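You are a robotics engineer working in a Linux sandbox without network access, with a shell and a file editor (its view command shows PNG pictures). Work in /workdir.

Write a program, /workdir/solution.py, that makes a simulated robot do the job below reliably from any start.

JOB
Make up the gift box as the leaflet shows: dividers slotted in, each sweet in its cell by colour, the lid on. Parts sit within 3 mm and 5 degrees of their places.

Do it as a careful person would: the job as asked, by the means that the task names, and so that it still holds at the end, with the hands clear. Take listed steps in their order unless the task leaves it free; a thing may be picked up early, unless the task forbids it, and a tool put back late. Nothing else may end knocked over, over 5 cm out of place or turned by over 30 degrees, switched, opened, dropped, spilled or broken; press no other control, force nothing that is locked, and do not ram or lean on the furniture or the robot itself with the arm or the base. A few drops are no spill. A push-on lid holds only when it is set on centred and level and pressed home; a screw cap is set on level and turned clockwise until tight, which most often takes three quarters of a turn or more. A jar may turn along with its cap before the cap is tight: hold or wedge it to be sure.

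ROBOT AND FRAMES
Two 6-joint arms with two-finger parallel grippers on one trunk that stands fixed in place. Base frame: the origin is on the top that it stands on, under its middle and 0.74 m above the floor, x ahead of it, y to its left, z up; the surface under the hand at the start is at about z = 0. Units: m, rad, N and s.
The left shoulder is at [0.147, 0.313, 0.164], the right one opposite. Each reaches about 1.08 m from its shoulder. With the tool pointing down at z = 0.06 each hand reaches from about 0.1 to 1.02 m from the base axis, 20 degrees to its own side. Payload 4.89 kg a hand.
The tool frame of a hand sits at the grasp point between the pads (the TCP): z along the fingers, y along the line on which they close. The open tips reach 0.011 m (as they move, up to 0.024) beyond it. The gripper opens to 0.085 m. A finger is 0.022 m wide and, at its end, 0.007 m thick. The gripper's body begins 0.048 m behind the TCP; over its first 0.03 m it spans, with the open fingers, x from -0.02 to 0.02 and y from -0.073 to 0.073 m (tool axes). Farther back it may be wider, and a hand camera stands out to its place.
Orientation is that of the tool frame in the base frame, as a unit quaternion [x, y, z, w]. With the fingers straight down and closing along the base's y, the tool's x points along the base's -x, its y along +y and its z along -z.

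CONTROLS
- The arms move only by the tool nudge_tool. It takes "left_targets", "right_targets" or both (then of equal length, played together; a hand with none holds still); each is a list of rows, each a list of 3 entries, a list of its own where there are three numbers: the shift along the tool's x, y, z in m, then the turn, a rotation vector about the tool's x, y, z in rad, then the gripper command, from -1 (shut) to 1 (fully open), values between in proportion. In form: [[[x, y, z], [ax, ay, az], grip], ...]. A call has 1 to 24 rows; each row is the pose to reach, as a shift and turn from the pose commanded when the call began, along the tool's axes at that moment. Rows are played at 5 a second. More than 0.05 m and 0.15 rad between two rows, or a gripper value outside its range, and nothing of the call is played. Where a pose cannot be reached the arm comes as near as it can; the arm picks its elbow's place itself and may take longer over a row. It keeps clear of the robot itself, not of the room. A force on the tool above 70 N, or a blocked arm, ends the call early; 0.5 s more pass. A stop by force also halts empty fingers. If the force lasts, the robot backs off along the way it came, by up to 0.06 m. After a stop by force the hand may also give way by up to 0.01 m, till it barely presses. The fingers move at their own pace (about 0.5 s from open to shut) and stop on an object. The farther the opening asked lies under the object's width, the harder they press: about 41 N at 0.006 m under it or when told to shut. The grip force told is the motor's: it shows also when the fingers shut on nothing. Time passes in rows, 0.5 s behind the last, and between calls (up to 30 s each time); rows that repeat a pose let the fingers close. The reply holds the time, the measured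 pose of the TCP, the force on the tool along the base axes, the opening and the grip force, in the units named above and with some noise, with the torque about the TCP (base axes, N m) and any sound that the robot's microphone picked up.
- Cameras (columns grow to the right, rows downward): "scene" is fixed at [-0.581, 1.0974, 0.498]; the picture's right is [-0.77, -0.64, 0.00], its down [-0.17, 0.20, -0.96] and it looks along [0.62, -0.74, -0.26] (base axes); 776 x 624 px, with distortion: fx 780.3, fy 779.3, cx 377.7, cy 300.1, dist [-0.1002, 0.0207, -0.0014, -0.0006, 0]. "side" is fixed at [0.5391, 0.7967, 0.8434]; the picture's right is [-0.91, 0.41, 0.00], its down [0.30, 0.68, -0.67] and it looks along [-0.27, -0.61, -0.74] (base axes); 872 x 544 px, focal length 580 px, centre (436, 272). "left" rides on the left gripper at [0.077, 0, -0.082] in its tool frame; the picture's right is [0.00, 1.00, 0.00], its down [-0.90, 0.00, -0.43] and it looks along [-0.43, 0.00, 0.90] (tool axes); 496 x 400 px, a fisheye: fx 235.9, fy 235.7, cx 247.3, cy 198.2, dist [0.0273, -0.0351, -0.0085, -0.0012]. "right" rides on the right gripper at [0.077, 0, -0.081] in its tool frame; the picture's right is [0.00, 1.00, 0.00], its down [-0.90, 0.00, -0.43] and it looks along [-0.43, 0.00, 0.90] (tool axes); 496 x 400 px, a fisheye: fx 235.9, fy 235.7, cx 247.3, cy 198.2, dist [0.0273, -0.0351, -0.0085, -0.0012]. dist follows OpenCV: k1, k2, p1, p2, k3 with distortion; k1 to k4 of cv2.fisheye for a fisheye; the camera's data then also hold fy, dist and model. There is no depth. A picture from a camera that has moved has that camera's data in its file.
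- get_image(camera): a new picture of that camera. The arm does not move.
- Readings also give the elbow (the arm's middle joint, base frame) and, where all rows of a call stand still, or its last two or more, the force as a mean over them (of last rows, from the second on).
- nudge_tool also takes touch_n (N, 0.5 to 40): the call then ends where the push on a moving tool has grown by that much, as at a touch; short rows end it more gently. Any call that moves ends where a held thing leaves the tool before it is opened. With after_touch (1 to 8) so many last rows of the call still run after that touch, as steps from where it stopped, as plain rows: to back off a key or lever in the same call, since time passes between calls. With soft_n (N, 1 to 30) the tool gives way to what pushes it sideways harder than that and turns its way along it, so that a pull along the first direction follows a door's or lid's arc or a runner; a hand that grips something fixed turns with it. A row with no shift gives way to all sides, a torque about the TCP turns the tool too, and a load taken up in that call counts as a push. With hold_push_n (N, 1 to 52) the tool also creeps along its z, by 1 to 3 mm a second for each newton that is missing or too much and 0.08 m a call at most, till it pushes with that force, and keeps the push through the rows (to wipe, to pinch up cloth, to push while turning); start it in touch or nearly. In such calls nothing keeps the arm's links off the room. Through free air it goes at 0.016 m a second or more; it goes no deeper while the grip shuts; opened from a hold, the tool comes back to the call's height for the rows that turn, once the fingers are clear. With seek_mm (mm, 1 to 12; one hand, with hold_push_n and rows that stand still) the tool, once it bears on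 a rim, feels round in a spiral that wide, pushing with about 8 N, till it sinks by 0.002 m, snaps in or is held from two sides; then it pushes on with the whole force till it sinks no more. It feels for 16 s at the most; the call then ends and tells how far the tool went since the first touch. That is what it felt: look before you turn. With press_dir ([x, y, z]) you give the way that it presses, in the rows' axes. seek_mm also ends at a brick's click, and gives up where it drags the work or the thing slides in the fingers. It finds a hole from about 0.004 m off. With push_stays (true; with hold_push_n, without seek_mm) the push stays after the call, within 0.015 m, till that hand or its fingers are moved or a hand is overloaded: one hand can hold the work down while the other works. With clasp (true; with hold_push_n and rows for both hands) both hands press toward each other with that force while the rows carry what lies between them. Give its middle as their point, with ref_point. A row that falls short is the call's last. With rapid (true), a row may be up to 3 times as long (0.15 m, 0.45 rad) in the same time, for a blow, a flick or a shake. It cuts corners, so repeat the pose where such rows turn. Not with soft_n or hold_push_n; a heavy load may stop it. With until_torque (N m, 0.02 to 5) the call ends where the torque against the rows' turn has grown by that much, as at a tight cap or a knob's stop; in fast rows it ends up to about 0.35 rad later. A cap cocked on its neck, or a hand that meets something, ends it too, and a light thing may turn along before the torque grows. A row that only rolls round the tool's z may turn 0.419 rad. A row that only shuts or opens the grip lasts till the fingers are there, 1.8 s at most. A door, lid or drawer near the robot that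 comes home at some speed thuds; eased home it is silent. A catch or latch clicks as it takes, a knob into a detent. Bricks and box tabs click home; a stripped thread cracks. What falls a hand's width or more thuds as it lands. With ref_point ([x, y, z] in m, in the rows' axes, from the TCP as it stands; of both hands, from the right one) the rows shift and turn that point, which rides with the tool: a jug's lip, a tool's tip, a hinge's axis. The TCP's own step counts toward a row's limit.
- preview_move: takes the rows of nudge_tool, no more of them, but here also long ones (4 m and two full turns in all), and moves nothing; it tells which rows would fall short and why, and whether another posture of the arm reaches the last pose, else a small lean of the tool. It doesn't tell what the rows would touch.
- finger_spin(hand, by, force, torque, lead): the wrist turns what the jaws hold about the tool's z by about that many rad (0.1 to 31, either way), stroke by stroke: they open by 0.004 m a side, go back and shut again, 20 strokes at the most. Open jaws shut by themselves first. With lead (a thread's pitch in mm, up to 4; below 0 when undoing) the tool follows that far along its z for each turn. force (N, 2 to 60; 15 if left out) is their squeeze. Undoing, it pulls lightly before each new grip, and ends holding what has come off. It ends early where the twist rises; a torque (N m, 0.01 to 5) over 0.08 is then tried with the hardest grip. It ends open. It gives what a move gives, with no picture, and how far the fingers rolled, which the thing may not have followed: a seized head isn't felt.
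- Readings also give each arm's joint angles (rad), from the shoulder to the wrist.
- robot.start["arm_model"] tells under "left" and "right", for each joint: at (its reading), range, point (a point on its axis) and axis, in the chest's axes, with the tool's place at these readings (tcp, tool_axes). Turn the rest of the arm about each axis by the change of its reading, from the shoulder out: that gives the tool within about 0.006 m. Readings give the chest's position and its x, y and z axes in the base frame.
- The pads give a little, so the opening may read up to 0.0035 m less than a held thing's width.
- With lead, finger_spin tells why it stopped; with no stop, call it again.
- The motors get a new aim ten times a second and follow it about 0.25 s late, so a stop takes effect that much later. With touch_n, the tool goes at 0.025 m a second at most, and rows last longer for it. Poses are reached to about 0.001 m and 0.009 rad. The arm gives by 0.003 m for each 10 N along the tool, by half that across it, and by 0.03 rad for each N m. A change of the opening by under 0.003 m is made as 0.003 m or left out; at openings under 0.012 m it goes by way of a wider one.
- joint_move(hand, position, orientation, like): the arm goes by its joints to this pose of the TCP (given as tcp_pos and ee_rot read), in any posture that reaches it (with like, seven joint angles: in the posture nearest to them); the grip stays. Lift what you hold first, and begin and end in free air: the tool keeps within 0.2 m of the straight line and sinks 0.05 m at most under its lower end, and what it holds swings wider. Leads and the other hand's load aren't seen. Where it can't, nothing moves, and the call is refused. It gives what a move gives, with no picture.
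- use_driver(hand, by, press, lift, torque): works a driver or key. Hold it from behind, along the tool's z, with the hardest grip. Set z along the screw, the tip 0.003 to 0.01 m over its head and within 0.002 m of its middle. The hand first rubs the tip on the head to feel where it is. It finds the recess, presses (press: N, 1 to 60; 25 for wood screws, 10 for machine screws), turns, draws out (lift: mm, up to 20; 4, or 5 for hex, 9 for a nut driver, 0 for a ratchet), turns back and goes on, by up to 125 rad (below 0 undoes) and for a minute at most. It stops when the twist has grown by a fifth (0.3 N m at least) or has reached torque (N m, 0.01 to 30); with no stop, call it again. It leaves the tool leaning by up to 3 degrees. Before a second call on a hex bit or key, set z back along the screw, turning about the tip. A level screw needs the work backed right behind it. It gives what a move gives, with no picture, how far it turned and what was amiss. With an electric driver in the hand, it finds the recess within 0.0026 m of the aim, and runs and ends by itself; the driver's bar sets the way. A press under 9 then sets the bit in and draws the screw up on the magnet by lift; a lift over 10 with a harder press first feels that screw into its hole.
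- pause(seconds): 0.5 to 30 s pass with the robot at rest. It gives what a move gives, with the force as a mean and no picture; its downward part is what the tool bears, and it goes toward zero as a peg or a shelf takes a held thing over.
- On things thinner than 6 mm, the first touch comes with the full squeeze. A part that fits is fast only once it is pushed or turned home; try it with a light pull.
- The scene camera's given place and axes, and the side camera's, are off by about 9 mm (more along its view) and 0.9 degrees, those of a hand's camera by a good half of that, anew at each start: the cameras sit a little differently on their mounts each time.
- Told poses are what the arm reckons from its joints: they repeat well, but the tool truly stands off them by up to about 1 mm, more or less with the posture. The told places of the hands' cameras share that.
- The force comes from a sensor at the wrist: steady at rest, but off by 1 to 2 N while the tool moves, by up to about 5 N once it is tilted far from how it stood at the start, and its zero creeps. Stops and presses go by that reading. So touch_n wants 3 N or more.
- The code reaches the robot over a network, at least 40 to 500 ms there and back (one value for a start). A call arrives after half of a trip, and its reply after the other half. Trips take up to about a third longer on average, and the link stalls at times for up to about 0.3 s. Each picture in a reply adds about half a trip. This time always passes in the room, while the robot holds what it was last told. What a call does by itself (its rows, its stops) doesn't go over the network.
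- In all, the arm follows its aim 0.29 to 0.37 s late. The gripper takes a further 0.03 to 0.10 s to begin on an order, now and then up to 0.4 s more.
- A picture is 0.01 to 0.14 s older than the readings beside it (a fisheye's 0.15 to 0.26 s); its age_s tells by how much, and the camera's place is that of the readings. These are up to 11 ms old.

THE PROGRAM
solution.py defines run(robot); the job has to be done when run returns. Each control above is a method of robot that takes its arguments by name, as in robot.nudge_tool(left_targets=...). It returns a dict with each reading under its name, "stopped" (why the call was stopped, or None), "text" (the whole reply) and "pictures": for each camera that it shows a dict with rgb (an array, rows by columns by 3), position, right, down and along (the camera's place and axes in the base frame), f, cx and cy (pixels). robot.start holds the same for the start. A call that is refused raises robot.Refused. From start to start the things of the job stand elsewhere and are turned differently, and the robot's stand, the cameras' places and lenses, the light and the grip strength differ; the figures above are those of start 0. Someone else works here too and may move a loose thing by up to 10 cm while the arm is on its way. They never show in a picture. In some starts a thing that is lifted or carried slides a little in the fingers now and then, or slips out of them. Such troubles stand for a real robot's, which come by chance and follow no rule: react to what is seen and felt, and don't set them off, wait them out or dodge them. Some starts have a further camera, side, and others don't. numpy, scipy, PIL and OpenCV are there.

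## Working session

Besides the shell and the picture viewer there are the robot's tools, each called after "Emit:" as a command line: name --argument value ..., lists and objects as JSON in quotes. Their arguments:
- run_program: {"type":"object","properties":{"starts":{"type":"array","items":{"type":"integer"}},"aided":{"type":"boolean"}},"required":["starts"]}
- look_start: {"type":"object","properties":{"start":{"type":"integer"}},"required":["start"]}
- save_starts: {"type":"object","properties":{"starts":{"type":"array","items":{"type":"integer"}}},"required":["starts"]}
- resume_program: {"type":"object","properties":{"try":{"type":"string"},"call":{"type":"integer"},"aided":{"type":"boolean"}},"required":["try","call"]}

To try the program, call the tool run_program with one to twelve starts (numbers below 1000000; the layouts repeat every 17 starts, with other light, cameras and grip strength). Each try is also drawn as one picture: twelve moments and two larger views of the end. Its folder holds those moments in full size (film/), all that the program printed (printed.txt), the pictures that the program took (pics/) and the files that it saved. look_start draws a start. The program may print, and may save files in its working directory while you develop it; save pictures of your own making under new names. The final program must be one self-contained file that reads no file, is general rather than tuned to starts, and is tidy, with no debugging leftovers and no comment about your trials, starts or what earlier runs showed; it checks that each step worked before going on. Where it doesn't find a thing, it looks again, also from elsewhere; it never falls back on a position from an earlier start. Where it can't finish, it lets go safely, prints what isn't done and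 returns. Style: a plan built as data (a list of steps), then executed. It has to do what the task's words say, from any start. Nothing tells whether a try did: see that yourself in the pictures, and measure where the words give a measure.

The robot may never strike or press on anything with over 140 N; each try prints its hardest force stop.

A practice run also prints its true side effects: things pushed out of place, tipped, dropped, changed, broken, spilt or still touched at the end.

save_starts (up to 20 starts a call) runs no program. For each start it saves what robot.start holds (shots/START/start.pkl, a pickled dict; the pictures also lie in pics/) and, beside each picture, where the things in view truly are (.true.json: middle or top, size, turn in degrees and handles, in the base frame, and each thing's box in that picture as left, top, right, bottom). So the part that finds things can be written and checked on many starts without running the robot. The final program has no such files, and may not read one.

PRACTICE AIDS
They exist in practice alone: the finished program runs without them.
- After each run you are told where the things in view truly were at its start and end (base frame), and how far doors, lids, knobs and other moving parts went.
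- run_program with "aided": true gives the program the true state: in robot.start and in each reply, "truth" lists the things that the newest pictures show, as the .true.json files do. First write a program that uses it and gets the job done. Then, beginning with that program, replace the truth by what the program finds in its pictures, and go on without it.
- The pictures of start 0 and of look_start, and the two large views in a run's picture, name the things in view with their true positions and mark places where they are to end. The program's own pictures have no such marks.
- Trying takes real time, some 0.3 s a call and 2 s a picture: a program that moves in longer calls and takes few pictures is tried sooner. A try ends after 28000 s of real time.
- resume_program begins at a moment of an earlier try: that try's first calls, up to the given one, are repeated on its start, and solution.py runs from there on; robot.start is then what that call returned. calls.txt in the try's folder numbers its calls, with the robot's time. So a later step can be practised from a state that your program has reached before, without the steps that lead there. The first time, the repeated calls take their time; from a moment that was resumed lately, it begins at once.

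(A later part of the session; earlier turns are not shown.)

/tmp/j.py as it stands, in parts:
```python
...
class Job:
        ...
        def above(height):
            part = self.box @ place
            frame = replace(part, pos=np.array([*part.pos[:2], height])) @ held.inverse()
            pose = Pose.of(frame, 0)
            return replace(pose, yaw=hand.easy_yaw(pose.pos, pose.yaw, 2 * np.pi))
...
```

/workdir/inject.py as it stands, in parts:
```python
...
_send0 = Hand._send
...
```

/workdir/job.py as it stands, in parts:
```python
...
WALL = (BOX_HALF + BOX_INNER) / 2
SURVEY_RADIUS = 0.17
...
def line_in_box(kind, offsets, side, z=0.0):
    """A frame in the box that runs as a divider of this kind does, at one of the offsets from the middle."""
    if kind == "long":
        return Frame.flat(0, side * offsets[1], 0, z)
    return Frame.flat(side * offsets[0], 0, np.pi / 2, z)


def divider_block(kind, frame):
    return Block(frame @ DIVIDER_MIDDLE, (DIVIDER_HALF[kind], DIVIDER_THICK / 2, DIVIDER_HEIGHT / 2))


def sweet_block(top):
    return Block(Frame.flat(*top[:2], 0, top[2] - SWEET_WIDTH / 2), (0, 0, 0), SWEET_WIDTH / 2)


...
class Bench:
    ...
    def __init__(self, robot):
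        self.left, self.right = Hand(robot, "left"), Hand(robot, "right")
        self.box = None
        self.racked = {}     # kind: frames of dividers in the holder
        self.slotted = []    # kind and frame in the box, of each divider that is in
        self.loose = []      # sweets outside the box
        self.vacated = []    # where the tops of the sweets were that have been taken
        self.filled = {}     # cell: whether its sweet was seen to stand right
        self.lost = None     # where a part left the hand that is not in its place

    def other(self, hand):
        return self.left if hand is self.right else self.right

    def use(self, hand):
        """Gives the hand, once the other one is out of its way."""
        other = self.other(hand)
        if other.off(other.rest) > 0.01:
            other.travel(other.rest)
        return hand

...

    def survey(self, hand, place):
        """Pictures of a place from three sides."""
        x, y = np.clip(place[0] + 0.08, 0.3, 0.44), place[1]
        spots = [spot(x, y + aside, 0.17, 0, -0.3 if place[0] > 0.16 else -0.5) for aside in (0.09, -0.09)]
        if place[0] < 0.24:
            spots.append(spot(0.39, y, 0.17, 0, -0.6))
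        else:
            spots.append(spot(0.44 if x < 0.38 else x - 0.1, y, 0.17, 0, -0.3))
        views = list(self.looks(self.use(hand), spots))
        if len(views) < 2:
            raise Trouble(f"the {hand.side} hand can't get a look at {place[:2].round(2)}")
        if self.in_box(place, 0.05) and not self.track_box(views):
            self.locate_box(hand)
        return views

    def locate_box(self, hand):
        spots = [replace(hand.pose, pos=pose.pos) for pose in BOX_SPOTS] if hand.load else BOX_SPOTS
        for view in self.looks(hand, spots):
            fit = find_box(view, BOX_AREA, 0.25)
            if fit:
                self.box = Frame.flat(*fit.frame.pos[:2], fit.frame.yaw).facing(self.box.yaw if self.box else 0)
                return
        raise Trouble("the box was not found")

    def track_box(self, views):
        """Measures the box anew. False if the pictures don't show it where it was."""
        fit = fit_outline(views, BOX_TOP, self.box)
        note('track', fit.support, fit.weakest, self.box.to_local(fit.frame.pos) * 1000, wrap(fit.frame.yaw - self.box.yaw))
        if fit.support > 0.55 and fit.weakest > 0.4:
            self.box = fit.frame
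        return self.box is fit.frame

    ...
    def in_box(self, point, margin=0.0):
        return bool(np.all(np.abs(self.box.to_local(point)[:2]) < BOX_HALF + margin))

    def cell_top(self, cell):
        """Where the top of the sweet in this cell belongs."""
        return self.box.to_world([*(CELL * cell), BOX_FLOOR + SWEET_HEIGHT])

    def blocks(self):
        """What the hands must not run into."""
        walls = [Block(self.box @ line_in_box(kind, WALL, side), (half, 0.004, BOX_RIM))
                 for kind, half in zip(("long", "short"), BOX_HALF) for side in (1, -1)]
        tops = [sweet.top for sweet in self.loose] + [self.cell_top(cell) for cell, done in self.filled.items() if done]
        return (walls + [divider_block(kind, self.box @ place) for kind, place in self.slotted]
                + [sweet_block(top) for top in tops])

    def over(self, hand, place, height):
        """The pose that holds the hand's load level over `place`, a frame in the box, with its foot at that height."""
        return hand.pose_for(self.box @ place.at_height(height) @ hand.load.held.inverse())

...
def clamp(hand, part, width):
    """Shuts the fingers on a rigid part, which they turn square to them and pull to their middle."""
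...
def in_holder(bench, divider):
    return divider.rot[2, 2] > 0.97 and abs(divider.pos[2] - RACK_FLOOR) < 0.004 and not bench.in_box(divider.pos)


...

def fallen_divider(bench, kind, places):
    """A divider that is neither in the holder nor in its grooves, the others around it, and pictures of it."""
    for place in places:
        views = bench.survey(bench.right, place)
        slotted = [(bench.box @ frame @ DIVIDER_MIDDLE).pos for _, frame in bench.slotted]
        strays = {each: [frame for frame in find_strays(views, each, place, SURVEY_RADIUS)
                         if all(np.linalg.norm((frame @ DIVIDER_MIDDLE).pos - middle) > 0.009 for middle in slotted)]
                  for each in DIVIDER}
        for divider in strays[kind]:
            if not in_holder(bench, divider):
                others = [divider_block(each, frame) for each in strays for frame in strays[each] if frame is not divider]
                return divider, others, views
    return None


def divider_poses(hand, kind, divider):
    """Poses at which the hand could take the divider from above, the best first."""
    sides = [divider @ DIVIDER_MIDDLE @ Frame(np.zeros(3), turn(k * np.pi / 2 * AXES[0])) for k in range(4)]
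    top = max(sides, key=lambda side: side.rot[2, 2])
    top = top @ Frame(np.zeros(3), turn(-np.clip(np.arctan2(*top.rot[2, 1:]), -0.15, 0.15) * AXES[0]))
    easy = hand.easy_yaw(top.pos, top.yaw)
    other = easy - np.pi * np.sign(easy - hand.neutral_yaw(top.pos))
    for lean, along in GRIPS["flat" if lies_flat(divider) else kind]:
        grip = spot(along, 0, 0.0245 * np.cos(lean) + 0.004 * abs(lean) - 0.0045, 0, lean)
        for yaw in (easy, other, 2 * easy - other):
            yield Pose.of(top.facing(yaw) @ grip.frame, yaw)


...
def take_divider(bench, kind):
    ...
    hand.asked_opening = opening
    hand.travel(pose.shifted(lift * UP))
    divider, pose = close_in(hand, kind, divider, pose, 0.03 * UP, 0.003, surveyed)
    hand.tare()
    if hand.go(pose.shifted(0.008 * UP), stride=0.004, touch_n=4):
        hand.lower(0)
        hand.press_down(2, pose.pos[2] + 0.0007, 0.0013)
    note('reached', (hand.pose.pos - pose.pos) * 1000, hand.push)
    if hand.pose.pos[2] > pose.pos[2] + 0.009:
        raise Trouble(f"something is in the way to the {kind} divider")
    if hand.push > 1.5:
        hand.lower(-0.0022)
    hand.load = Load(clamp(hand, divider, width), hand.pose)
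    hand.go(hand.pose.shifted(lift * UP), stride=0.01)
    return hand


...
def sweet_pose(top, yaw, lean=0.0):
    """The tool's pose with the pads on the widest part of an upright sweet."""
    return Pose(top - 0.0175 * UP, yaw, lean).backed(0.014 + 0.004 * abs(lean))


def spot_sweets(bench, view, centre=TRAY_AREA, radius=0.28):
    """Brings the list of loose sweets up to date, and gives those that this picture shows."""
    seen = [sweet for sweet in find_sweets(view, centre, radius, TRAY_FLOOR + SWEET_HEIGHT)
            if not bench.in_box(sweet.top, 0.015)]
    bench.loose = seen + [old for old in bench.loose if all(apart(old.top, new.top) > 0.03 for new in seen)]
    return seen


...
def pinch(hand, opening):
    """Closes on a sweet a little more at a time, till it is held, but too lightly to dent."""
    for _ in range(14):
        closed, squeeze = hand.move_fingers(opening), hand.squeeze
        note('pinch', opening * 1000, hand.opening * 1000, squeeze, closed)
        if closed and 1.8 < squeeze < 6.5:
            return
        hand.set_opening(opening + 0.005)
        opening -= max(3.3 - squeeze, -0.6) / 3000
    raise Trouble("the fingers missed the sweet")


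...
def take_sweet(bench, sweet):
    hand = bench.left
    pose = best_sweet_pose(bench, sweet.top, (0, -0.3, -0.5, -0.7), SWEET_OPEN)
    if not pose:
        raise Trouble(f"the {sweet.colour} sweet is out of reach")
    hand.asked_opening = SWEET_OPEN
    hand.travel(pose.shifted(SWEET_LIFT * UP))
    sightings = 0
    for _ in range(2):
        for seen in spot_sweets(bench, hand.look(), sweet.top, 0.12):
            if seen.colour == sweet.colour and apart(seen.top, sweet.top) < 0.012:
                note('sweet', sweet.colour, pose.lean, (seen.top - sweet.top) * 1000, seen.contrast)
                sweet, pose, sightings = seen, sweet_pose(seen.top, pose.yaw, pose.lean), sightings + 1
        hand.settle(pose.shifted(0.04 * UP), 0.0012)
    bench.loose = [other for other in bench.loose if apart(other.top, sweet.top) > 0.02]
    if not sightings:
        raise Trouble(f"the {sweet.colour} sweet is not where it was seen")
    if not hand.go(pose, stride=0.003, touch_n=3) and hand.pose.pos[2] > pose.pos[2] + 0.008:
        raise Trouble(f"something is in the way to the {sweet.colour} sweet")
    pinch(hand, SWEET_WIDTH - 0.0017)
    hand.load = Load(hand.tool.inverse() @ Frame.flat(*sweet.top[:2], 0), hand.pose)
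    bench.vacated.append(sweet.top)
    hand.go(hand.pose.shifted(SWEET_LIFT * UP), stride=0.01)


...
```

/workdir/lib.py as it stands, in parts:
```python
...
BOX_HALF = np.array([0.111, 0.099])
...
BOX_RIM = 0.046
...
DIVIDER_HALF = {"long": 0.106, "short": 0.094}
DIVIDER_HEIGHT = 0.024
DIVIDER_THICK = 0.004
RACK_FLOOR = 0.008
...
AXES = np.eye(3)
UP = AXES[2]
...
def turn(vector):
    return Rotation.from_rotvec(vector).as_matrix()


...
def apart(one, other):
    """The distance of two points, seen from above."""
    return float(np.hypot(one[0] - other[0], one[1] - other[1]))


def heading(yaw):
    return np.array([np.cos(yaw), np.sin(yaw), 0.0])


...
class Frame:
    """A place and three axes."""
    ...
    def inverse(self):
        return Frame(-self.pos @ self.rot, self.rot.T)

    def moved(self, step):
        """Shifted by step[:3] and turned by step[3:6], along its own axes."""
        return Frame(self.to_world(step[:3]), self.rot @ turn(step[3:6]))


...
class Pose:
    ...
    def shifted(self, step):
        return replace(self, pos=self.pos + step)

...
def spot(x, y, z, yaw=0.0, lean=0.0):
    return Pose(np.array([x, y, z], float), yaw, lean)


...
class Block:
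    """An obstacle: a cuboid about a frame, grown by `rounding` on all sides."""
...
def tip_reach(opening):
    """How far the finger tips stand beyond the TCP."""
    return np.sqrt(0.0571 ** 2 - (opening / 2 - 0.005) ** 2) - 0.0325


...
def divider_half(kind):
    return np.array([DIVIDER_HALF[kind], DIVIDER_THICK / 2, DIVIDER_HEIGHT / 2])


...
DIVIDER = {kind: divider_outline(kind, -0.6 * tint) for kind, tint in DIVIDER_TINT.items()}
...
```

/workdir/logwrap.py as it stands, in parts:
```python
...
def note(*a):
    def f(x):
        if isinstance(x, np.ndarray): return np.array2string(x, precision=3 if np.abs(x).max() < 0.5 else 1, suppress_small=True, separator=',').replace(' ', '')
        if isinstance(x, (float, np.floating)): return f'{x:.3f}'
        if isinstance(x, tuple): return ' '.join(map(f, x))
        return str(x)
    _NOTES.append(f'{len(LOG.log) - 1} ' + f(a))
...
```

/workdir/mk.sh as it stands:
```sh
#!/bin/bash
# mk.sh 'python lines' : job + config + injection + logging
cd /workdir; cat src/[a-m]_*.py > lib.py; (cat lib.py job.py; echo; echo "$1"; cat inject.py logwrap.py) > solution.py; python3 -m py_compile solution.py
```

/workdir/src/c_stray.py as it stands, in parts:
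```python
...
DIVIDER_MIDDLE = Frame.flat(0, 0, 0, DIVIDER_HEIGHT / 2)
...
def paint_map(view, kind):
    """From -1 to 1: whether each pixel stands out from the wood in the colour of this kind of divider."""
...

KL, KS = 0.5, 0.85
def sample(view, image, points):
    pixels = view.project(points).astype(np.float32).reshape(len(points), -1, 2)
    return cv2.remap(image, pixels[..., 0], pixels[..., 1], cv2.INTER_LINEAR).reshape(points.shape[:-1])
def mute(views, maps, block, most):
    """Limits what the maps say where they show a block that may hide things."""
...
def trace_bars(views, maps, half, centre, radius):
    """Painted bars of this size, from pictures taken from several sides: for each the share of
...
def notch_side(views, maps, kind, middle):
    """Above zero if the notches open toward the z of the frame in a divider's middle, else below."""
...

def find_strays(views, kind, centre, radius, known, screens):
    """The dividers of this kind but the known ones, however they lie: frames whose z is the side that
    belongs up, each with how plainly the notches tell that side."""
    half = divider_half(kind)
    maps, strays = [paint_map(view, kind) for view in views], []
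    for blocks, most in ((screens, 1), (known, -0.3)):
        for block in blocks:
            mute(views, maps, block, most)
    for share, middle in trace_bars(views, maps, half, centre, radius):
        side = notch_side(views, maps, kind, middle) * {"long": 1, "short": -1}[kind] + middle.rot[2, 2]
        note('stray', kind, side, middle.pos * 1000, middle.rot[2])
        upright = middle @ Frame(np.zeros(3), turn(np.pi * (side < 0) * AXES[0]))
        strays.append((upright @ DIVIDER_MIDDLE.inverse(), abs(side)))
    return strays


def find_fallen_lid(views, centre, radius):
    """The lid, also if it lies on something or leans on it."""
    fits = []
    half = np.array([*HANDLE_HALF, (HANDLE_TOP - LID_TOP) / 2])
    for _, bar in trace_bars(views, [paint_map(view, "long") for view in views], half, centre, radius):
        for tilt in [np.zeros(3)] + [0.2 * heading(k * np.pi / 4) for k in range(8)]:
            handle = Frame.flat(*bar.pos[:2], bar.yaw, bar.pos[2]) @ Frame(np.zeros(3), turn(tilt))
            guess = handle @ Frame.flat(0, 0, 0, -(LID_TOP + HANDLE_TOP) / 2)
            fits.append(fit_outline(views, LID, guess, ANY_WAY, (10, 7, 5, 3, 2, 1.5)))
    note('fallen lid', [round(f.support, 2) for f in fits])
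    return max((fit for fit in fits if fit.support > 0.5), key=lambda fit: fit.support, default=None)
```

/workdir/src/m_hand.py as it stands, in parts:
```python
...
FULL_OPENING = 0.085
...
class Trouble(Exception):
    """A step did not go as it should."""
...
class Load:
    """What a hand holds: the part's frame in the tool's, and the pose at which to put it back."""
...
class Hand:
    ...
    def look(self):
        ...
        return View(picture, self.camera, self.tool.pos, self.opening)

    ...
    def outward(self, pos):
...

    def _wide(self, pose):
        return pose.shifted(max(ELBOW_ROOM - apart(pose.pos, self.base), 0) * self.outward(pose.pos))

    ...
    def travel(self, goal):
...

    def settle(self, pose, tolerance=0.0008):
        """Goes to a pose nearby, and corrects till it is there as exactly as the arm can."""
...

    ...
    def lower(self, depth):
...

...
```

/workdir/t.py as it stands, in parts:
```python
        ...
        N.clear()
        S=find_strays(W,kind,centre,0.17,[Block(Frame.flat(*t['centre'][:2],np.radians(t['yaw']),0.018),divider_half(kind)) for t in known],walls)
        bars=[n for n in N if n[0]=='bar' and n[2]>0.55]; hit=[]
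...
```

```bash
cd /workdir && python3 - <<'E'
s=open('src/c_stray.py').read()
s=s.replace("/ KL","/ 0.5").replace("/ KS","/ 0.85").replace("\nKL, KS = 0.5, 0.85\n","\n")
a=s.index("def find_strays"); b=s.index("def find_fallen_lid")
s=s[:a]+'''def find_strays(views, kind, centre, radius, known, screens):
    """The dividers of this kind but the known ones, however they lie, also behind the blocks `screens`:
    for each a score, and a frame whose z is the side that belongs up. In doubt, it has not turned over."""
    maps, strays = [paint_map(view, kind) for view in views], []
    for blocks, most in ((screens, 1), (known, -0.3)):
        for block in blocks:
            mute(views, maps, block, most)
    for share, middle in trace_bars(views, maps, divider_half(kind), centre, radius):
        side = notch_side(views, maps, kind, middle) * {"long": 1, "short": -1}[kind]
        note('stray', kind, share, side, middle.pos * 1000, middle.rot[2])
        upright = middle @ Frame(np.zeros(3), turn(np.pi * (side + middle.rot[2, 2] < 0) * AXES[0]))
        strays.append((share + 0.1 * min(abs(side), 2), upright @ DIVIDER_MIDDLE.inverse()))
    return sorted(strays, key=lambda pair: -pair[0])


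'''+s[b:]
open('src/c_stray.py','w').write(s)

s=open('src/m_hand.py').read()
s=s.replace('''    def _wide(self, pose):''','''    def viewpoint(self, eye, target):
        """A pose within reach that brings the camera near to `eye`, with the target in the clear part of its picture."""
        eye = np.minimum(eye + max(0.19 - apart(eye, self.base), 0) * self.outward(eye), [0.41, 1, 1])
        x, y, _ = outward = self.outward(eye)
        best = np.clip(np.arctan2((target - eye) @ outward, eye[2] - target[2]) - 0.3, -0.5, 0)
        poses = [spot(0, 0, 0, np.arctan2(y, x), lean) for lean in (best, best - 0.25, best + 0.2, -0.75)]
        return next(filter(self.can_reach, (pose.shifted(eye - (pose.frame @ self.camera.mount).pos)
                                            for pose in poses)), None)

    def _wide(self, pose):''')
open('src/m_hand.py','w').write(s)

s=open('job.py').read()
a=s.index("    def survey(self"); b=s.index("    def locate_box")
s=s[:a]+'''    def look_around(self, hand, place, offsets):
        """Pictures of a place, with the camera at these offsets from it."""
        self.use(hand).asked_opening, views = FULL_OPENING, []
        for offset in offsets:
            pose = hand.viewpoint(place + offset, place)
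            if pose:
                hand.travel(pose)
                views.append(hand.look())
        return views

    def survey(self, hand, place):
        """Pictures of a place from three sides, which are others each time."""
        self.surveys += 1
        offsets = [0.1 * heading(0.8 * self.surveys + k * 2 * np.pi / 3) + 0.27 * UP for k in range(3)]
        views = self.look_around(hand, place * [1, 1, 0], offsets)
        if len(views) < 2:
            raise Trouble(f"the {hand.side} hand can't get a look at {place[:2].round(2)}")
        if self.in_box(place, 0.05) and not self.track_box(views):
            self.locate_box(hand)
        return views

'''+s[b:]
s=s.replace('''        self.lost = None     # where a part left the hand that is not in its place
''','''        self.lost = None     # where a part left the hand that is not in its place
        self.bumps = []      # blocks where a finger has met something unseen
        self.surveys = 0
''')
a=s.index("    def blocks(self)"); b=s.index("    def over(self")
s=s[:a]+'''    def walls(self):
        return [Block(self.box @ line_in_box(kind, WALL, side, BOX_RIM / 2), (half, 0.004, BOX_RIM / 2))
                for kind, half in zip(("long", "short"), BOX_HALF) for side in (1, -1)]

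    def dividers(self, *kinds):
        return [divider_block(kind, self.box @ place) for kind, place in self.slotted if kind in kinds]

    def blocks(self):
        """What the hands must not run into."""
        tops = [sweet.top for sweet in self.loose] + [self.cell_top(cell) for cell, done in self.filled.items() if done]
        return self.walls() + self.dividers(*DIVIDER) + [sweet_block(top) for top in tops] + self.bumps

'''+s[b:]
s=s.replace("(DIVIDER_HALF[kind], DIVIDER_THICK / 2, DIVIDER_HEIGHT / 2))","divider_half(kind))")
a=s.index("def fallen_divider"); b=s.index("def divider_poses")
s=s[:a]+'''def strays(bench, views, kind, place, radius, least):
    """Frames of the dividers of this kind that are not in their grooves, the clearest first."""
    found = find_strays(views, kind, place, radius, bench.dividers(kind), bench.walls() + bench.dividers(*DIVIDER))
    return [frame for score, frame in found if score > least]


def fallen_divider(bench, kind, places):
    """A divider that has fallen, the others around it, and pictures of it from both sides and from above."""
    for place in places:
        surveyed, confirmed = bench.survey(bench.right, place), []
        rough = {each: strays(bench, surveyed, each, place, SURVEY_RADIUS, 0.7) for each in DIVIDER}
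        for guess in sorted(rough[kind][:3], key=partial(in_holder, bench)):
            middle = (guess @ DIVIDER_MIDDLE).pos
            offsets = [aside * heading(guess.yaw + np.pi / 2) + (0.225 - middle[2]) * UP for aside in (0.11, -0.11, 0)]
            views = (surveyed + bench.look_around(bench.right, middle, offsets))[-4:]
            others = [divider_block(each, frame) for each in rough for frame in rough[each] if frame is not guess]
            note('inspected', kind)
            confirmed += [(divider, others, views) for divider in strays(bench, views, kind, middle, 0.04, 0.88)
                          if apart(divider.pos, guess.pos) < 0.035][:1]
            if confirmed and not in_holder(bench, confirmed[-1][0]):
                return confirmed[-1]
        if confirmed:
            return confirmed[0]
    return None


'''+s[b:]
s=s.replace("abs(divider.pos[2] - RACK_FLOOR) < 0.004 and","abs(divider.pos[2] - RACK_FLOOR - 0.002) < 0.005 and")
s=s.replace('''    if hand.pose.pos[2] > pose.pos[2] + 0.009:
        raise Trouble(f"something is in the way to the {kind} divider")
    if hand.push > 1.5:
        hand.lower(-0.0022)
    hand.load = Load(clamp(hand, divider, width), hand.pose)
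''','''    bench.bumps.append(Block(hand.tool.moved([0, 0, tip_reach(opening), 0, 0, 0]), (0, opening / 2, 0), 0.02))
    if hand.pose.pos[2] > pose.pos[2] + 0.009:
        raise Trouble(f"something is in the way to the {kind} divider")
    if hand.push > 1.5:
        hand.lower(-0.0022)
    hand.load, bench.bumps = Load(clamp(hand, divider, width), hand.pose), []
''')
# sweets
s=s.replace('''    sightings = 0
    for _ in range(2):
        for seen in spot_sweets(bench, hand.look(), sweet.top, 0.12):
            if seen.colour == sweet.colour and apart(seen.top, sweet.top) < 0.012:
                note('sweet', sweet.colour, pose.lean, (seen.top - sweet.top) * 1000, seen.contrast)
                sweet, pose, sightings = seen, sweet_pose(seen.top, pose.yaw, pose.lean), sightings + 1
        hand.settle(pose.shifted(0.04 * UP), 0.0012)
    bench.loose = [other for other in bench.loose if apart(other.top, sweet.top) > 0.02]
    if not sightings:
        raise Trouble(f"the {sweet.colour} sweet is not where it was seen")
''','''    for _ in range(2):
        seen = [other for other in spot_sweets(bench, hand.look(), sweet.top, 0.12)
                if other.colour == sweet.colour and apart(other.top, sweet.top) < 0.012]
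        if not seen:
            raise Trouble(f"the {sweet.colour} sweet is not where it was seen")
        note('sweet', sweet.colour, pose.lean, (seen[0].top - sweet.top) * 1000, seen[0].contrast)
        sweet, pose = seen[0], sweet_pose(seen[0].top, pose.yaw, pose.lean)
        hand.settle(pose.shifted(0.04 * UP), 0.0012)
    bench.loose.remove(sweet)
''')
s=s.replace("if closed and 1.8 < squeeze < 6.5:","if closed and 1.5 < squeeze < 6.5:").replace("max(3.3 - squeeze, -0.6) / 3000","max(2.8 - squeeze, -0.7) / 3200")
open('job.py','w').write(s)

s=open('inject.py').read()
a=s.index("                    wide ="); b=s.index("                    note(")
s=s[:a]+'''                    wide = min(1, 2 * (self.opening + 0.006) / 0.085 - 1)
                    k = min(k, 18)
                    tail = [rows[min(k + j, len(rows) - 1)] for j in range(3)]
                    _send0(self, rows[:k] + [[r[0], r[1], wide] for r in tail] + [[*tail[-1][:2], wide]] * 2)
                    _send0(self, [[[0, 0, 0], [0, 0, 0], rows[0][2]]] * 3)
'''+s[b:]
s=s.replace("                    return\n","                    if self.gripping: raise Trouble('inject failed')\n                    return\n")
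open('inject.py','w').write(s)
E
grep -n "def paint_map" -A14 src/c_stray.py; ./mk.sh 'BUDGET=1000; SEED=1; FAULTS={"divider":0.9}; ROWS=(2,34); PLAN=PLAN[:7]+PLAN[-1:]'
```

```text
10:def paint_map(view, kind):
11-    """From -1 to 1: whether each pixel stands out from the wood in the colour of this kind of divider."""
12-    if kind == "long":
13-        level = view.log @ DIVIDER_TINT[kind] / 0.5
14-    else:
15-        red, _, blue = (view.rgb / np.median(view.rgb[view.clear], 0)).transpose(2, 0, 1)
16-        level = -np.log(np.maximum(2 * red - blue, 0) + 0.05) / 0.85
17-    level = cv2.GaussianBlur(level.astype(np.float32), (0, 0), 0.7)
18-    level = cv2.morphologyEx(level, cv2.MORPH_TOPHAT, np.ones((45, 45)))
19-    return view.clear * (2 * level / np.maximum(cv2.dilate(level, np.ones((7, 7))), 1) - 1)
20-
21-def sample(view, image, points):
22-    pixels = view.project(points).astype(np.float32).reshape(len(points), -1, 2)
23-    return cv2.remap(image, pixels[..., 0], pixels[..., 1], cv2.INTER_LINEAR).reshape(points.shape[:-1])
24-
```

Emit:
run_program --starts '[0,2,3,6,8,10,11,12,14,15]' --aided true

```text
start 0: the program ran to its end; ended at 732 s after 502 calls; force stops 0; side effects: none; picture: runs/023_start0/film.png
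truly, at the start (base frame, m): wooden gift box middle [0.345, 0.048, 0.023], turned 8.0 degrees; long divider middle [0.138, -0.176, 0.02], turned -95.0 degrees; short divider middle [0.206, -0.181, 0.02], turned -95.0 degrees; long divider middle [0.172, -0.178, 0.02], turned -95.0 degrees; short divider middle [0.24, -0.184, 0.02], turned -95.0 degrees; pink mochi sweet middle [0.45, 0.407, 0.02], turned -90.0 degrees; green mochi sweet middle [0.376, 0.48, 0.02], turned -53.0 degrees; purple mochi sweet middle [0.303, 0.332, 0.02], turned -16.0 degrees; white mochi sweet middle [0.376, 0.406, 0.02], turned 21.0 degrees; yellow mochi sweet middle [0.302, 0.48, 0.02], turned 58.0 degrees; white mochi sweet middle [0.451, 0.333, 0.02], turned 95.0 degrees; purple mochi sweet middle [0.377, 0.332, 0.02], turned 132.0 degrees; green mochi sweet middle [0.302, 0.406, 0.02], turned 169.0 degrees; pink mochi sweet middle [0.45, 0.481, 0.02], turned -154.0 degrees; clear lid middle [0.48, -0.245, 0.016], turned 9.0 degrees; gift box leaflet middle [0.625, 0.159, 0.133], turned -89.0 degrees
truly, at the end (base frame, m): wooden gift box middle [0.347, 0.049, 0.023], turned 8.0 degrees; long divider middle [0.351, 0.018, 0.018], turned -172.0 degrees; short divider middle [0.312, 0.044, 0.018], turned -82.0 degrees; long divider middle [0.342, 0.08, 0.018], turned -172.0 degrees; short divider middle [0.381, 0.054, 0.018], turned -82.0 degrees; pink mochi sweet middle [0.45, 0.407, 0.02], turned -90.0 degrees; green mochi sweet middle [0.376, 0.48, 0.02], turned -53.0 degrees; purple mochi sweet middle [0.303, 0.332, 0.02], turned -16.0 degrees; white mochi sweet middle [0.376, 0.406, 0.02], turned 21.0 degrees; yellow mochi sweet middle [0.302, 0.48, 0.02], turned 58.0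 degrees; white mochi sweet middle [0.451, 0.333, 0.02], turned 95.0 degrees; purple mochi sweet middle [0.377, 0.332, 0.02], turned 132.0 degrees; green mochi sweet middle [0.302, 0.406, 0.02], turned 169.0 degrees; pink mochi sweet middle [0.45, 0.481, 0.02], turned -154.0 degrees; clear lid middle [0.48, -0.245, 0.016], turned 9.0 degrees; sweets tray middle [0.376, 0.406, 0.006], turned -90.0 degrees
INJECT slot in the second long divider [0.243 0.01  0.094]
slot in the second long divider: it has slipped out of the right hand
  while recovering: the right hand was stopped: stopped in row 3 (right hand): the held thing left the tool; the commanded pose is now the measured one
INJECT slot in the first short divider [ 0.206 -0.181  0.093]
slot in the first short divider: it has slipped out of the right hand
INJECT slot in the second short divider [0.312 0.045 0.084]
slot in the second short divider: it has slipped out of the right hand
The gift box is made up.

start 2: the program ran to its end; ended at 807 s after 537 calls; force stops 0; side effects: none; picture: runs/023_start2/film.png
truly, at the start (base frame, m): wooden gift box middle [0.325, 0.047, 0.023], turned -84.0 degrees; long divider middle [0.062, -0.184, 0.02], turned -77.0 degrees; short divider middle [0.128, -0.169, 0.02], turned -77.0 degrees; long divider middle [0.095, -0.177, 0.02], turned -77.0 degrees; short divider middle [0.161, -0.162, 0.02], turned -77.0 degrees; pink mochi sweet middle [0.392, 0.344, 0.02], turned -90.0 degrees; green mochi sweet middle [0.319, 0.418, 0.02], turned -53.0 degrees; purple mochi sweet middle [0.244, 0.271, 0.02], turned -16.0 degrees; white mochi sweet middle [0.318, 0.344, 0.02], turned 21.0 degrees; yellow mochi sweet middle [0.245, 0.419, 0.02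], turned 58.0 degrees; white mochi sweet middle [0.392, 0.27, 0.02], turned 95.0 degrees; purple mochi sweet middle [0.318, 0.27, 0.02], turned 132.0 degrees; green mochi sweet middle [0.244, 0.345, 0.02], turned 169.0 degrees; pink mochi sweet middle [0.393, 0.418, 0.02], turned -154.0 degrees; clear lid middle [0.429, -0.294, 0.016], turned 115.0 degrees; red tape gun middle [0.154, 0.954, 0.029], turned 10.0 degrees
truly, at the end (base frame, m): 
INJECT slot in the second long divider [0.231 0.036 0.093]
slot in the second long divider: it has slipped out of the right hand
INJECT slot in the first short divider [0.243 0.012 0.093]
slot in the first short divider: it has slipped out of the right hand
INJECT slot in the second short divider [0.227 0.017 0.094]
slot in the second short divider: it has slipped out of the right hand
slot in the second short divider: the fingers did not get hold of it
The gift box is made up.

start 3: the program ran to its end; ended at 773 s after 615 calls; force stops 0; side effects: none; picture: runs/023_start3/film.png
truly, at the start (base frame, m): wooden gift box middle [0.332, -0.114, 0.023], turned -83.0 degrees; long divider middle [0.218, -0.401, 0.02], turned -94.0 degrees; short divider middle [0.286, -0.406, 0.02], turned -94.0 degrees; long divider middle [0.252, -0.403, 0.02], turned -94.0 degrees; short divider middle [0.32, -0.408, 0.02], turned -94.0 degrees; pink mochi sweet middle [0.325, 0.18, 0.02], turned -111.0 degrees; green mochi sweet middle [0.281, 0.276, 0.02], turned -74.0 degrees; purple mochi sweet middle [0.16, 0.163, 0.02], turned -37.0 degrees; white mochi sweet middle [0.255, 0.206, 0.02], turned 0.0 degrees; yellow mochi sweet middle [0.212, 0.302, 0.02], turned 37.0 degrees; white mochi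 sweet middle [0.299, 0.111, 0.02], turned 74.0 degrees; purple mochi sweet middle [0.229, 0.137, 0.02], turned 111.0 degrees; green mochi sweet middle [0.186, 0.233, 0.02], turned 148.0 degrees; pink mochi sweet middle [0.351, 0.25, 0.02], turned -175.0 degrees; clear lid middle [0.491, -0.45, 0.016], turned 89.0 degrees; gift box leaflet middle [0.592, -0.059, 0.133], turned -85.0 degrees
truly, at the end (base frame, m): wooden gift box middle [0.337, -0.116, 0.023], turned -83.0 degrees; long divider middle [0.368, -0.112, 0.018], turned -83.0 degrees; short divider middle [0.334, -0.101, 0.032], turned -40.0 degrees; long divider middle [0.306, -0.12, 0.018], turned -83.0 degrees; short divider middle [0.341, -0.151, 0.018], turned 7.0 degrees; pink mochi sweet middle [0.325, 0.18, 0.02], turned -111.0 degrees; green mochi sweet middle [0.281, 0.276, 0.02], turned -74.0 degrees; purple mochi sweet middle [0.16, 0.163, 0.02], turned -37.0 degrees; white mochi sweet middle [0.255, 0.206, 0.02], turned 0.0 degrees; yellow mochi sweet middle [0.212, 0.302, 0.02], turned 37.0 degrees; white mochi sweet middle [0.299, 0.111, 0.02], turned 74.0 degrees; purple mochi sweet middle [0.229, 0.137, 0.02], turned 111.0 degrees; green mochi sweet middle [0.186, 0.233, 0.02], turned 148.0 degrees; pink mochi sweet middle [0.351, 0.25, 0.02], turned -175.0 degrees; clear lid middle [0.491, -0.45, 0.016], turned 89.0 degrees; divider holder middle [0.27, -0.405, 0.009], turned -94.0 degrees
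INJECT slot in the second long divider [ 0.298 -0.088  0.082]
slot in the second long divider: it has slipped out of the right hand
INJECT slot in the first short divider [ 0.32  -0.206  0.093]
slot in the first short divider: it has slipped out of the right hand
INJECT slot in the second short divider [ 0.32  -0.2    0.092]
slot in the second short divider: it has slipped out of the right hand
slot in the second short divider: the right hand fell short of [ 0.211 -0.056  0.155]
slot in the second short divider: the right hand can't get a look at [ 0.33 -0.12]
slot in the second short divider: the right hand can't get a look at [ 0.33 -0.12]
slot in the second short divider: the right hand can't get a look at [ 0.33 -0.12]
slot in the second short divider: the right hand can't get a look at [ 0.33 -0.12]
slot in the second short divider: the right hand can't get a look at [ 0.33 -0.12]
slot in the second short divider: the right hand can't get a look at [ 0.33 -0.12]
clear the hands: the right hand fell short of [ 0.38 -0.55  0.33]
Not done: slot in the second short divider

start 6: the program ran to its end; ended at 924 s after 673 calls; force stops 0; side effects: none; picture: runs/023_start6/film.png
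truly, at the start (base frame, m): wooden gift box middle [0.293, 0.046, 0.023], turned 90.0 degrees; long divider middle [0.169, -0.218, 0.02], turned -126.0 degrees; short divider middle [0.224, -0.258, 0.02], turned -126.0 degrees; long divider middle [0.197, -0.238, 0.02], turned -126.0 degrees; short divider middle [0.251, -0.279, 0.02], turned -126.0 degrees; pink mochi sweet middle [0.396, 0.32, 0.02], turned -90.0 degrees; green mochi sweet middle [0.322, 0.394, 0.02], turned -53.0 degrees; purple mochi sweet middle [0.249, 0.245, 0.02], turned -16.0 degrees; white mochi sweet middle [0.322, 0.32, 0.02], turned 21.0 degrees; yellow mochi sweet middle [0.248, 0.393, 0.02], turned 58.0 degrees; white mochi sweet middle [0.397, 0.246, 0.02], turned 95.0 degrees; purple mochi sweet middle [0.323, 0.246, 0.02], turned 132.0 degrees; green mochi sweet middle [0.248, 0.319, 0.02], turned 169.0 degrees; pink mochi sweet middle [0.396, 0.394, 0.02], turned -154.0 degrees; clear lid middle [0.479, -0.328, 0.016], turned 67.0 degrees; gift box leaflet middle [0.569, 0.105, 0.133], turned -88.0 degrees
truly, at the end (base frame, m): wooden gift box middle [0.292, 0.047, 0.023], turned 89.0 degrees; long divider middle [0.323, 0.047, 0.018], turned -91.0 degrees; short divider middle [0.292, 0.082, 0.018], turned -1.0 degrees; long divider middle [0.261, 0.048, 0.018], turned -91.0 degrees; short divider middle [0.292, 0.012, 0.018], turned 179.0 degrees; pink mochi sweet middle [0.396, 0.32, 0.02], turned -90.0 degrees; green mochi sweet middle [0.322, 0.394, 0.02], turned -53.0 degrees; purple mochi sweet middle [0.249, 0.245, 0.02], turned -16.0 degrees; white mochi sweet middle [0.322, 0.32, 0.02], turned 21.0 degrees; yellow mochi sweet middle [0.248, 0.393, 0.02],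 turned 58.0 degrees; white mochi sweet middle [0.397, 0.246, 0.02], turned 95.0 degrees; purple mochi sweet middle [0.323, 0.246, 0.02], turned 132.0 degrees; green mochi sweet middle [0.248, 0.319, 0.02], turned 169.0 degrees; pink mochi sweet middle [0.396, 0.394, 0.02], turned -154.0 degrees; clear lid middle [0.479, -0.328, 0.016], turned 67.0 degrees; sweets tray middle [0.322, 0.32, 0.006], turned -90.0 degrees
INJECT slot in the first long divider [ 0.221 -0.063  0.093]
slot in the first long divider: inject failed
INJECT slot in the second long divider [ 0.207 -0.147  0.093]
slot in the second long divider: it has slipped out of the right hand
INJECT slot in the first short divider [0.291 0.152 0.094]
slot in the first short divider: it has slipped out of the right hand
slot in the first short divider: the right hand fell short of [ 0.226 -0.06   0.163]
INJECT slot in the second short divider [ 0.3   -0.041  0.094]
slot in the second short divider: it has slipped out of the right hand
The gift box is made up.

start 8: the program ran to its end; ended at 1402 s after 1000 calls; force stops 0; side effects: none; picture: runs/023_start8/film.png
truly, at the start (base frame, m): wooden gift box middle [0.357, -0.065, 0.023], turned -88.0 degrees; long divider middle [0.268, -0.312, 0.02], turned -86.0 degrees; short divider middle [0.336, -0.308, 0.02], turned -86.0 degrees; long divider middle [0.302, -0.31, 0.02], turned -86.0 degrees; short divider middle [0.37, -0.305, 0.02], turned -86.0 degrees; pink mochi sweet middle [0.331, 0.215, 0.02], turned -89.0 degrees; green mochi sweet middle [0.256, 0.287, 0.02], turned -52.0 degrees; purple mochi sweet middle [0.185, 0.138, 0.02], turned -15.0 degrees; white mochi sweet middle [0.257, 0.213, 0.02], turned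 22.0 degrees; yellow mochi sweet middle [0.182, 0.286, 0.02], turned 59.0 degrees; white mochi sweet middle [0.333, 0.141, 0.02], turned 96.0 degrees; purple mochi sweet middle [0.259, 0.139, 0.02], turned 133.0 degrees; green mochi sweet middle [0.183, 0.212, 0.02], turned 170.0 degrees; pink mochi sweet middle [0.33, 0.289, 0.02], turned -153.0 degrees; clear lid middle [0.598, -0.417, 0.016], turned 0.0 degrees; gift box leaflet middle [0.622, -0.069, 0.133], turned -88.0 degrees
truly, at the end (base frame, m): wooden gift box middle [0.357, -0.065, 0.023], turned -88.0 degrees; long divider middle [0.268, -0.312, 0.02], turned -86.0 degrees; short divider middle [0.336, -0.308, 0.02], turned -86.0 degrees; long divider middle [0.301, -0.31, 0.02], turned -86.0 degrees; short divider middle [0.369, -0.305, 0.02], turned -86.0 degrees; pink mochi sweet middle [0.331, 0.215, 0.02], turned -89.0 degrees; green mochi sweet middle [0.256, 0.287, 0.02], turned -52.0 degrees; purple mochi sweet middle [0.185, 0.138, 0.02], turned -15.0 degrees; white mochi sweet middle [0.257, 0.213, 0.02], turned 22.0 degrees; yellow mochi sweet middle [0.182, 0.286, 0.02], turned 59.0 degrees; white mochi sweet middle [0.333, 0.141, 0.02], turned 96.0 degrees; purple mochi sweet middle [0.259, 0.139, 0.02], turned 133.0 degrees; green mochi sweet middle [0.183, 0.212, 0.02], turned 170.0 degrees; pink mochi sweet middle [0.33, 0.289, 0.02], turned -153.0 degrees; clear lid middle [0.598, -0.417, 0.016], turned 0.0 degrees; divider holder middle [0.319, -0.309, 0.009], turned -86.0 degrees
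INJECT slot in the first long divider [ 0.302 -0.31   0.092]
slot in the first long divider: it has slipped out of the right hand
OVER BUDGET

start 10: the program ran to its end; ended at 1825 s after 1000 calls; force stops 0; side effects: none; picture: runs/023_start10/film.png
truly, at the start (base frame, m): wooden gift box middle [0.288, 0.025, 0.023], turned -173.0 degrees; long divider middle [0.184, -0.215, 0.02], turned -108.0 degrees; short divider middle [0.249, -0.236, 0.02], turned -108.0 degrees; long divider middle [0.217, -0.226, 0.02], turned -108.0 degrees; short divider middle [0.281, -0.246, 0.02], turned -108.0 degrees; pink mochi sweet middle [0.356, 0.334, 0.02], turned -74.0 degrees; green mochi sweet middle [0.265, 0.385, 0.02], turned -37.0 degrees; purple mochi sweet middle [0.234, 0.222, 0.02], turned 0.0 degrees; white mochi sweet middle [0.285, 0.314, 0.02], turned 37.0 degrees; yellow mochi sweet middle [0.194, 0.365, 0.02], turned 74.0 degrees; white mochi sweet middle [0.376, 0.262, 0.02], turned 111.0 degrees; purple mochi sweet middle [0.305, 0.242, 0.02], turned 148.0 degrees; green mochi sweet middle [0.214, 0.293, 0.02], turned -175.0 degrees; pink mochi sweet middle [0.336, 0.405, 0.02], turned -138.0 degrees; clear lid middle [0.478, -0.356, 0.016], turned 61.0 degrees; gift box leaflet middle [0.573, 0.111, 0.133], turned -88.0 degrees
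truly, at the end (base frame, m): wooden gift box middle [0.288, 0.025, 0.023], turned -173.0 degrees; long divider middle [0.184, -0.216, 0.02], turned -107.0 degrees; short divider middle [0.249, -0.236, 0.02], turned -108.0 degrees; long divider middle [0.285, 0.056, 0.018], turned -173.0 degrees; short divider middle [0.282, -0.246, 0.02], turned -108.0 degrees; pink mochi sweet middle [0.356, 0.334, 0.02], turned -74.0 degrees; green mochi sweet middle [0.265, 0.385, 0.02], turned -37.0 degrees; purple mochi sweet middle [0.234, 0.222, 0.02], turned 0.0 degrees; white mochi sweet middle [0.285, 0.314, 0.02], turned 37.0 degrees; yellow mochi sweet middle [0.194, 0.365, 0.02], turned 74.0 degrees; white mochi sweet middle [0.376, 0.262, 0.02], turned 111.0 degrees; purple mochi sweet middle [0.305, 0.242, 0.02], turned 148.0 degrees; green mochi sweet middle [0.214, 0.293, 0.02], turned -175.0 degrees; pink mochi sweet middle [0.336, 0.405, 0.02], turned -138.0 degrees; clear lid middle [0.478, -0.356, 0.016], turned 61.0 degrees; divider holder middle [0.233, -0.231, 0.009], turned -108.0 degrees
INJECT slot in the first long divider [ 0.217 -0.225  0.084]
slot in the first long divider: it has slipped out of the right hand
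slot in the first long divider: it has slipped out of the right hand
INJECT slot in the second long divider [ 0.185 -0.215  0.075]
slot in the second long divider: it has slipped out of the right hand
OVER BUDGET

start 11: the program ran to its end; ended at 812 s after 550 calls; force stops 0; side effects: none; picture: runs/023_start11/film.png
truly, at the start (base frame, m): wooden gift box middle [0.276, -0.052, 0.023], turned -167.0 degrees; long divider middle [0.243, -0.316, 0.02], turned -76.0 degrees; short divider middle [0.309, -0.3, 0.02], turned -76.0 degrees; long divider middle [0.276, -0.308, 0.02], turned -76.0 degrees; short divider middle [0.342, -0.292, 0.02], turned -76.0 degrees; pink mochi sweet middle [0.352, 0.248, 0.02], turned -78.0 degrees; green mochi sweet middle [0.264, 0.304, 0.02], turned -41.0 degrees; purple mochi sweet middle [0.223, 0.144, 0.02], turned -4.0 degrees; white mochi sweet middle [0.279, 0.232, 0.02], turned 33.0 degrees; yellow mochi sweet middle [0.191, 0.289, 0.02], turned 70.0 degrees; white mochi sweet middle [0.368, 0.175, 0.02], turned 107.0 degrees; purple mochi sweet middle [0.295, 0.16, 0.02], turned 144.0 degrees; green mochi sweet middle [0.207, 0.216, 0.02], turned -179.0 degrees; pink mochi sweet middle [0.336, 0.32, 0.02], turned -142.0 degrees; clear lid middle [0.569, -0.293, 0.016], turned 9.0 degrees; gift box leaflet middle [0.584, 0.081, 0.133], turned -85.0 degrees
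truly, at the end (base frame, m): 
INJECT slot in the first long divider [ 0.292 -0.109  0.092]
slot in the first long divider: it has slipped out of the right hand
INJECT slot in the second long divider [ 0.295 -0.118  0.094]
slot in the second long divider: it has slipped out of the right hand
INJECT slot in the first short divider [ 0.275 -0.204  0.094]
slot in the first short divider: it has slipped out of the right hand
INJECT slot in the second short divider [ 0.258 -0.18   0.094]
slot in the second short divider: it has slipped out of the right hand
The gift box is made up.

start 12: the program ran to its end; ended at 1318 s after 1000 calls; force stops 0; side effects: none; picture: runs/023_start12/film.png
truly, at the start (base frame, m): wooden gift box middle [0.345, -0.125, 0.023], turned 175.0 degrees; long divider middle [0.215, -0.398, 0.02], turned -96.0 degrees; short divider middle [0.283, -0.406, 0.02], turned -96.0 degrees; long divider middle [0.249, -0.402, 0.02], turned -96.0 degrees; short divider middle [0.316, -0.409, 0.02], turned -96.0 degrees; pink mochi sweet middle [0.396, 0.228, 0.02], turned -80.0 degrees; green mochi sweet middle [0.31, 0.287, 0.02], turned -43.0 degrees; purple mochi sweet middle [0.264, 0.128, 0.02], turned -6.0 degrees; white mochi sweet middle [0.323, 0.214, 0.02], turned 31.0 degrees; yellow mochi sweet middle [0.237, 0.274, 0.02], turned 68.0 degrees; white mochi sweet middle [0.41, 0.155, 0.02], turned 105.0 degrees; purple mochi sweet middle [0.337, 0.142, 0.02], turned 142.0 degrees; green mochi sweet middle [0.251, 0.201, 0.02], turned 179.0 degrees; pink mochi sweet middle [0.383, 0.301, 0.02], turned -144.0 degrees; clear lid middle [0.512, -0.418, 0.016], turned -61.0 degrees; gift box leaflet middle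 [0.594, -0.005, 0.133], turned -94.0 degrees
truly, at the end (base frame, m): wooden gift box middle [0.345, -0.125, 0.023], turned 175.0 degrees; long divider middle [0.348, -0.095, 0.018], turned 175.0 degrees; short divider middle [0.283, -0.406, 0.02], turned -96.0 degrees; long divider middle [0.27, -0.397, 0.029], turned -94.0 degrees; short divider middle [0.318, -0.409, 0.02], turned -96.0 degrees; pink mochi sweet middle [0.396, 0.228, 0.02], turned -80.0 degrees; green mochi sweet middle [0.31, 0.287, 0.02], turned -43.0 degrees; purple mochi sweet middle [0.264, 0.128, 0.02], turned -6.0 degrees; white mochi sweet middle [0.323, 0.214, 0.02], turned 31.0 degrees; yellow mochi sweet middle [0.237, 0.274, 0.02], turned 68.0 degrees; white mochi sweet middle [0.41, 0.155, 0.02], turned 105.0 degrees; purple mochi sweet middle [0.337, 0.142, 0.02], turned 142.0 degrees; green mochi sweet middle [0.251, 0.201, 0.02], turned 179.0 degrees; pink mochi sweet middle [0.383, 0.301, 0.02], turned -144.0 degrees; clear lid middle [0.512, -0.418, 0.016], turned -61.0 degrees; divider holder middle [0.266, -0.404, 0.009], turned -96.0 degrees
INJECT slot in the first long divider [ 0.321 -0.18   0.091]
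slot in the first long divider: it has slipped out of the right hand
slot in the first long divider: the long divider is not where it was seen
INJECT slot in the second long divider [ 0.361 -0.344  0.092]
slot in the second long divider: it has slipped out of the right hand
OVER BUDGET

start 14: the program ran to its end; ended at 404 s after 335 calls; force stops 0; side effects: none; picture: runs/023_start14/film.png
truly, at the start (base frame, m): wooden gift box middle [0.318, -0.104, 0.023], turned -67.0 degrees; long divider middle [0.243, -0.397, 0.02], turned -68.0 degrees; short divider middle [0.306, -0.372, 0.02], turned -68.0 degrees; long divider middle [0.274, -0.384, 0.02], turned -68.0 degrees; short divider middle [0.338, -0.359, 0.02], turned -68.0 degrees; pink mochi sweet middle [0.361, 0.238, 0.02], turned -72.0 degrees; green mochi sweet middle [0.268, 0.286, 0.02], turned -35.0 degrees; purple mochi sweet middle [0.243, 0.122, 0.02], turned 2.0 degrees; white mochi sweet middle [0.291, 0.215, 0.02], turned 39.0 degrees; yellow mochi sweet middle [0.198, 0.263, 0.02], turned 76.0 degrees; white mochi sweet middle [0.384, 0.167, 0.02], turned 113.0 degrees; purple mochi sweet middle [0.313, 0.145, 0.02], turned 150.0 degrees; green mochi sweet middle [0.22, 0.193, 0.02], turned -173.0 degrees; pink mochi sweet middle [0.339, 0.308, 0.02], turned -136.0 degrees; clear lid middle [0.55, -0.432, 0.016], turned -135.0 degrees; gift box leaflet middle [0.607, -0.02, 0.133], turned -88.0 degrees
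truly, at the end (base frame, m): wooden gift box middle [0.318, -0.104, 0.023], turned -67.0 degrees; long divider middle [0.298, -0.404, 0.019], turned -68.0 degrees; short divider middle [0.305, -0.372, 0.02], turned -68.0 degrees; long divider middle [0.274, -0.384, 0.02], turned -68.0 degrees; short divider middle [0.337, -0.36, 0.02], turned -68.0 degrees; pink mochi sweet middle [0.361, 0.238, 0.02], turned -72.0 degrees; green mochi sweet middle [0.268, 0.286, 0.02], turned -35.0 degrees; purple mochi sweet middle [0.243, 0.122, 0.02], turned 2.0 degrees; white mochi sweet middle [0.291, 0.215, 0.02], turned 39.0 degrees; yellow mochi sweet middle [0.198, 0.263, 0.02], turned 76.0 degrees; white mochi sweet middle [0.384, 0.167, 0.02], turned 113.0 degrees; purple mochi sweet middle [0.313, 0.145, 0.02], turned 150.0 degrees; green mochi sweet middle [0.22, 0.193, 0.02], turned -173.0 degrees; pink mochi sweet middle [0.339, 0.308, 0.02], turned -136.0 degrees; clear lid middle [0.55, -0.432, 0.016], turned -135.0 degrees; divider holder middle [0.289, -0.378, 0.009], turned -68.0 degrees
INJECT slot in the first long divider [ 0.363 -0.41   0.09 ]
slot in the first long divider: it has slipped out of the right hand
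slot in the first long divider: the right hand fell short of [ 0.323 -0.483  0.047]
  while recovering: the right hand fell short of [ 0.313 -0.488  0.109]
slot in the first long divider: the right hand fell short of [ 0.322 -0.483  0.046]
  while recovering: the right hand fell short of [ 0.312 -0.487  0.109]
slot in the first long divider: the right hand fell short of [ 0.322 -0.484  0.046]
  while recovering: the right hand fell short of [ 0.312 -0.487  0.11 ]
slot in the first long divider: the right hand fell short of [ 0.322 -0.484  0.046]
  while recovering: the right hand fell short of [ 0.313 -0.487  0.109]
slot in the first long divider: the right hand fell short of [ 0.324 -0.483  0.046]
slot in the first long divider: the right hand fell short of [ 0.322 -0.484  0.046]
  while recovering: the right hand fell short of [ 0.314 -0.488  0.109]
slot in the first long divider: the right hand fell short of [ 0.323 -0.484  0.046]
  while recovering: the right hand fell short of [ 0.313 -0.488  0.109]
Not done: slot in the first long divider; slot in the second long divider; slot in the first short divider; slot in the second short divider

start 15: the program ran to its end; ended at 481 s after 323 calls; force stops 0; side effects: none; picture: runs/023_start15/film.png
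truly, at the start (base frame, m): wooden gift box middle [0.33, 0.005, 0.023], turned -98.0 degrees; long divider middle [0.197, -0.277, 0.02], turned -113.0 degrees; short divider middle [0.259, -0.304, 0.02], turned -113.0 degrees; long divider middle [0.228, -0.291, 0.02], turned -113.0 degrees; short divider middle [0.29, -0.318, 0.02], turned -113.0 degrees; pink mochi sweet middle [0.363, 0.329, 0.02], turned -88.0 degrees; green mochi sweet middle [0.286, 0.399, 0.02], turned -51.0 degrees; purple mochi sweet middle [0.218, 0.248, 0.02], turned -14.0 degrees; white mochi sweet middle [0.289, 0.325, 0.02], turned 23.0 degrees; yellow mochi sweet middle [0.212, 0.396, 0.02], turned 60.0 degrees; white mochi sweet middle [0.366, 0.255, 0.02], turned 97.0 degrees; purple mochi sweet middle [0.292, 0.252, 0.02], turned 134.0 degrees; green mochi sweet middle [0.215, 0.322, 0.02], turned 171.0 degrees; pink mochi sweet middle [0.36, 0.403, 0.02], turned -152.0 degrees; clear lid middle [0.471, -0.295, 0.016], turned -81.0 degrees; gift box leaflet middle [0.582, 0.084, 0.133], turned -92.0 degrees
truly, at the end (base frame, m): wooden gift box middle [0.332, 0.006, 0.023], turned -98.0 degrees; long divider middle [0.301, 0.01, 0.018], turned -98.0 degrees; short divider middle [0.337, 0.04, 0.018], turned 172.0 degrees; long divider middle [0.362, 0.001, 0.018], turned -98.0 degrees; short divider middle [0.327, -0.029, 0.018], turned 172.0 degrees; pink mochi sweet middle [0.363, 0.329, 0.02], turned -88.0 degrees; green mochi sweet middle [0.286, 0.399, 0.02], turned -51.0 degrees; white mochi sweet middle [0.289, 0.325, 0.02], turned 23.0 degrees; yellow mochi sweet middle [0.212, 0.396, 0.02], turned 60.0 degrees; white mochi sweet middle [0.366, 0.255, 0.02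], turned 97.0 degrees; purple mochi sweet middle [0.292, 0.252, 0.02], turned 134.0 degrees; green mochi sweet middle [0.215, 0.322, 0.02], turned 171.0 degrees; pink mochi sweet middle [0.36, 0.403, 0.02], turned -152.0 degrees; clear lid middle [0.471, -0.295, 0.016], turned -81.0 degrees; sweets tray middle [0.289, 0.325, 0.006], turned -88.0 degrees; divider holder middle [0.244, -0.298, 0.009], turned -113.0 degrees
The gift box is made up.
```

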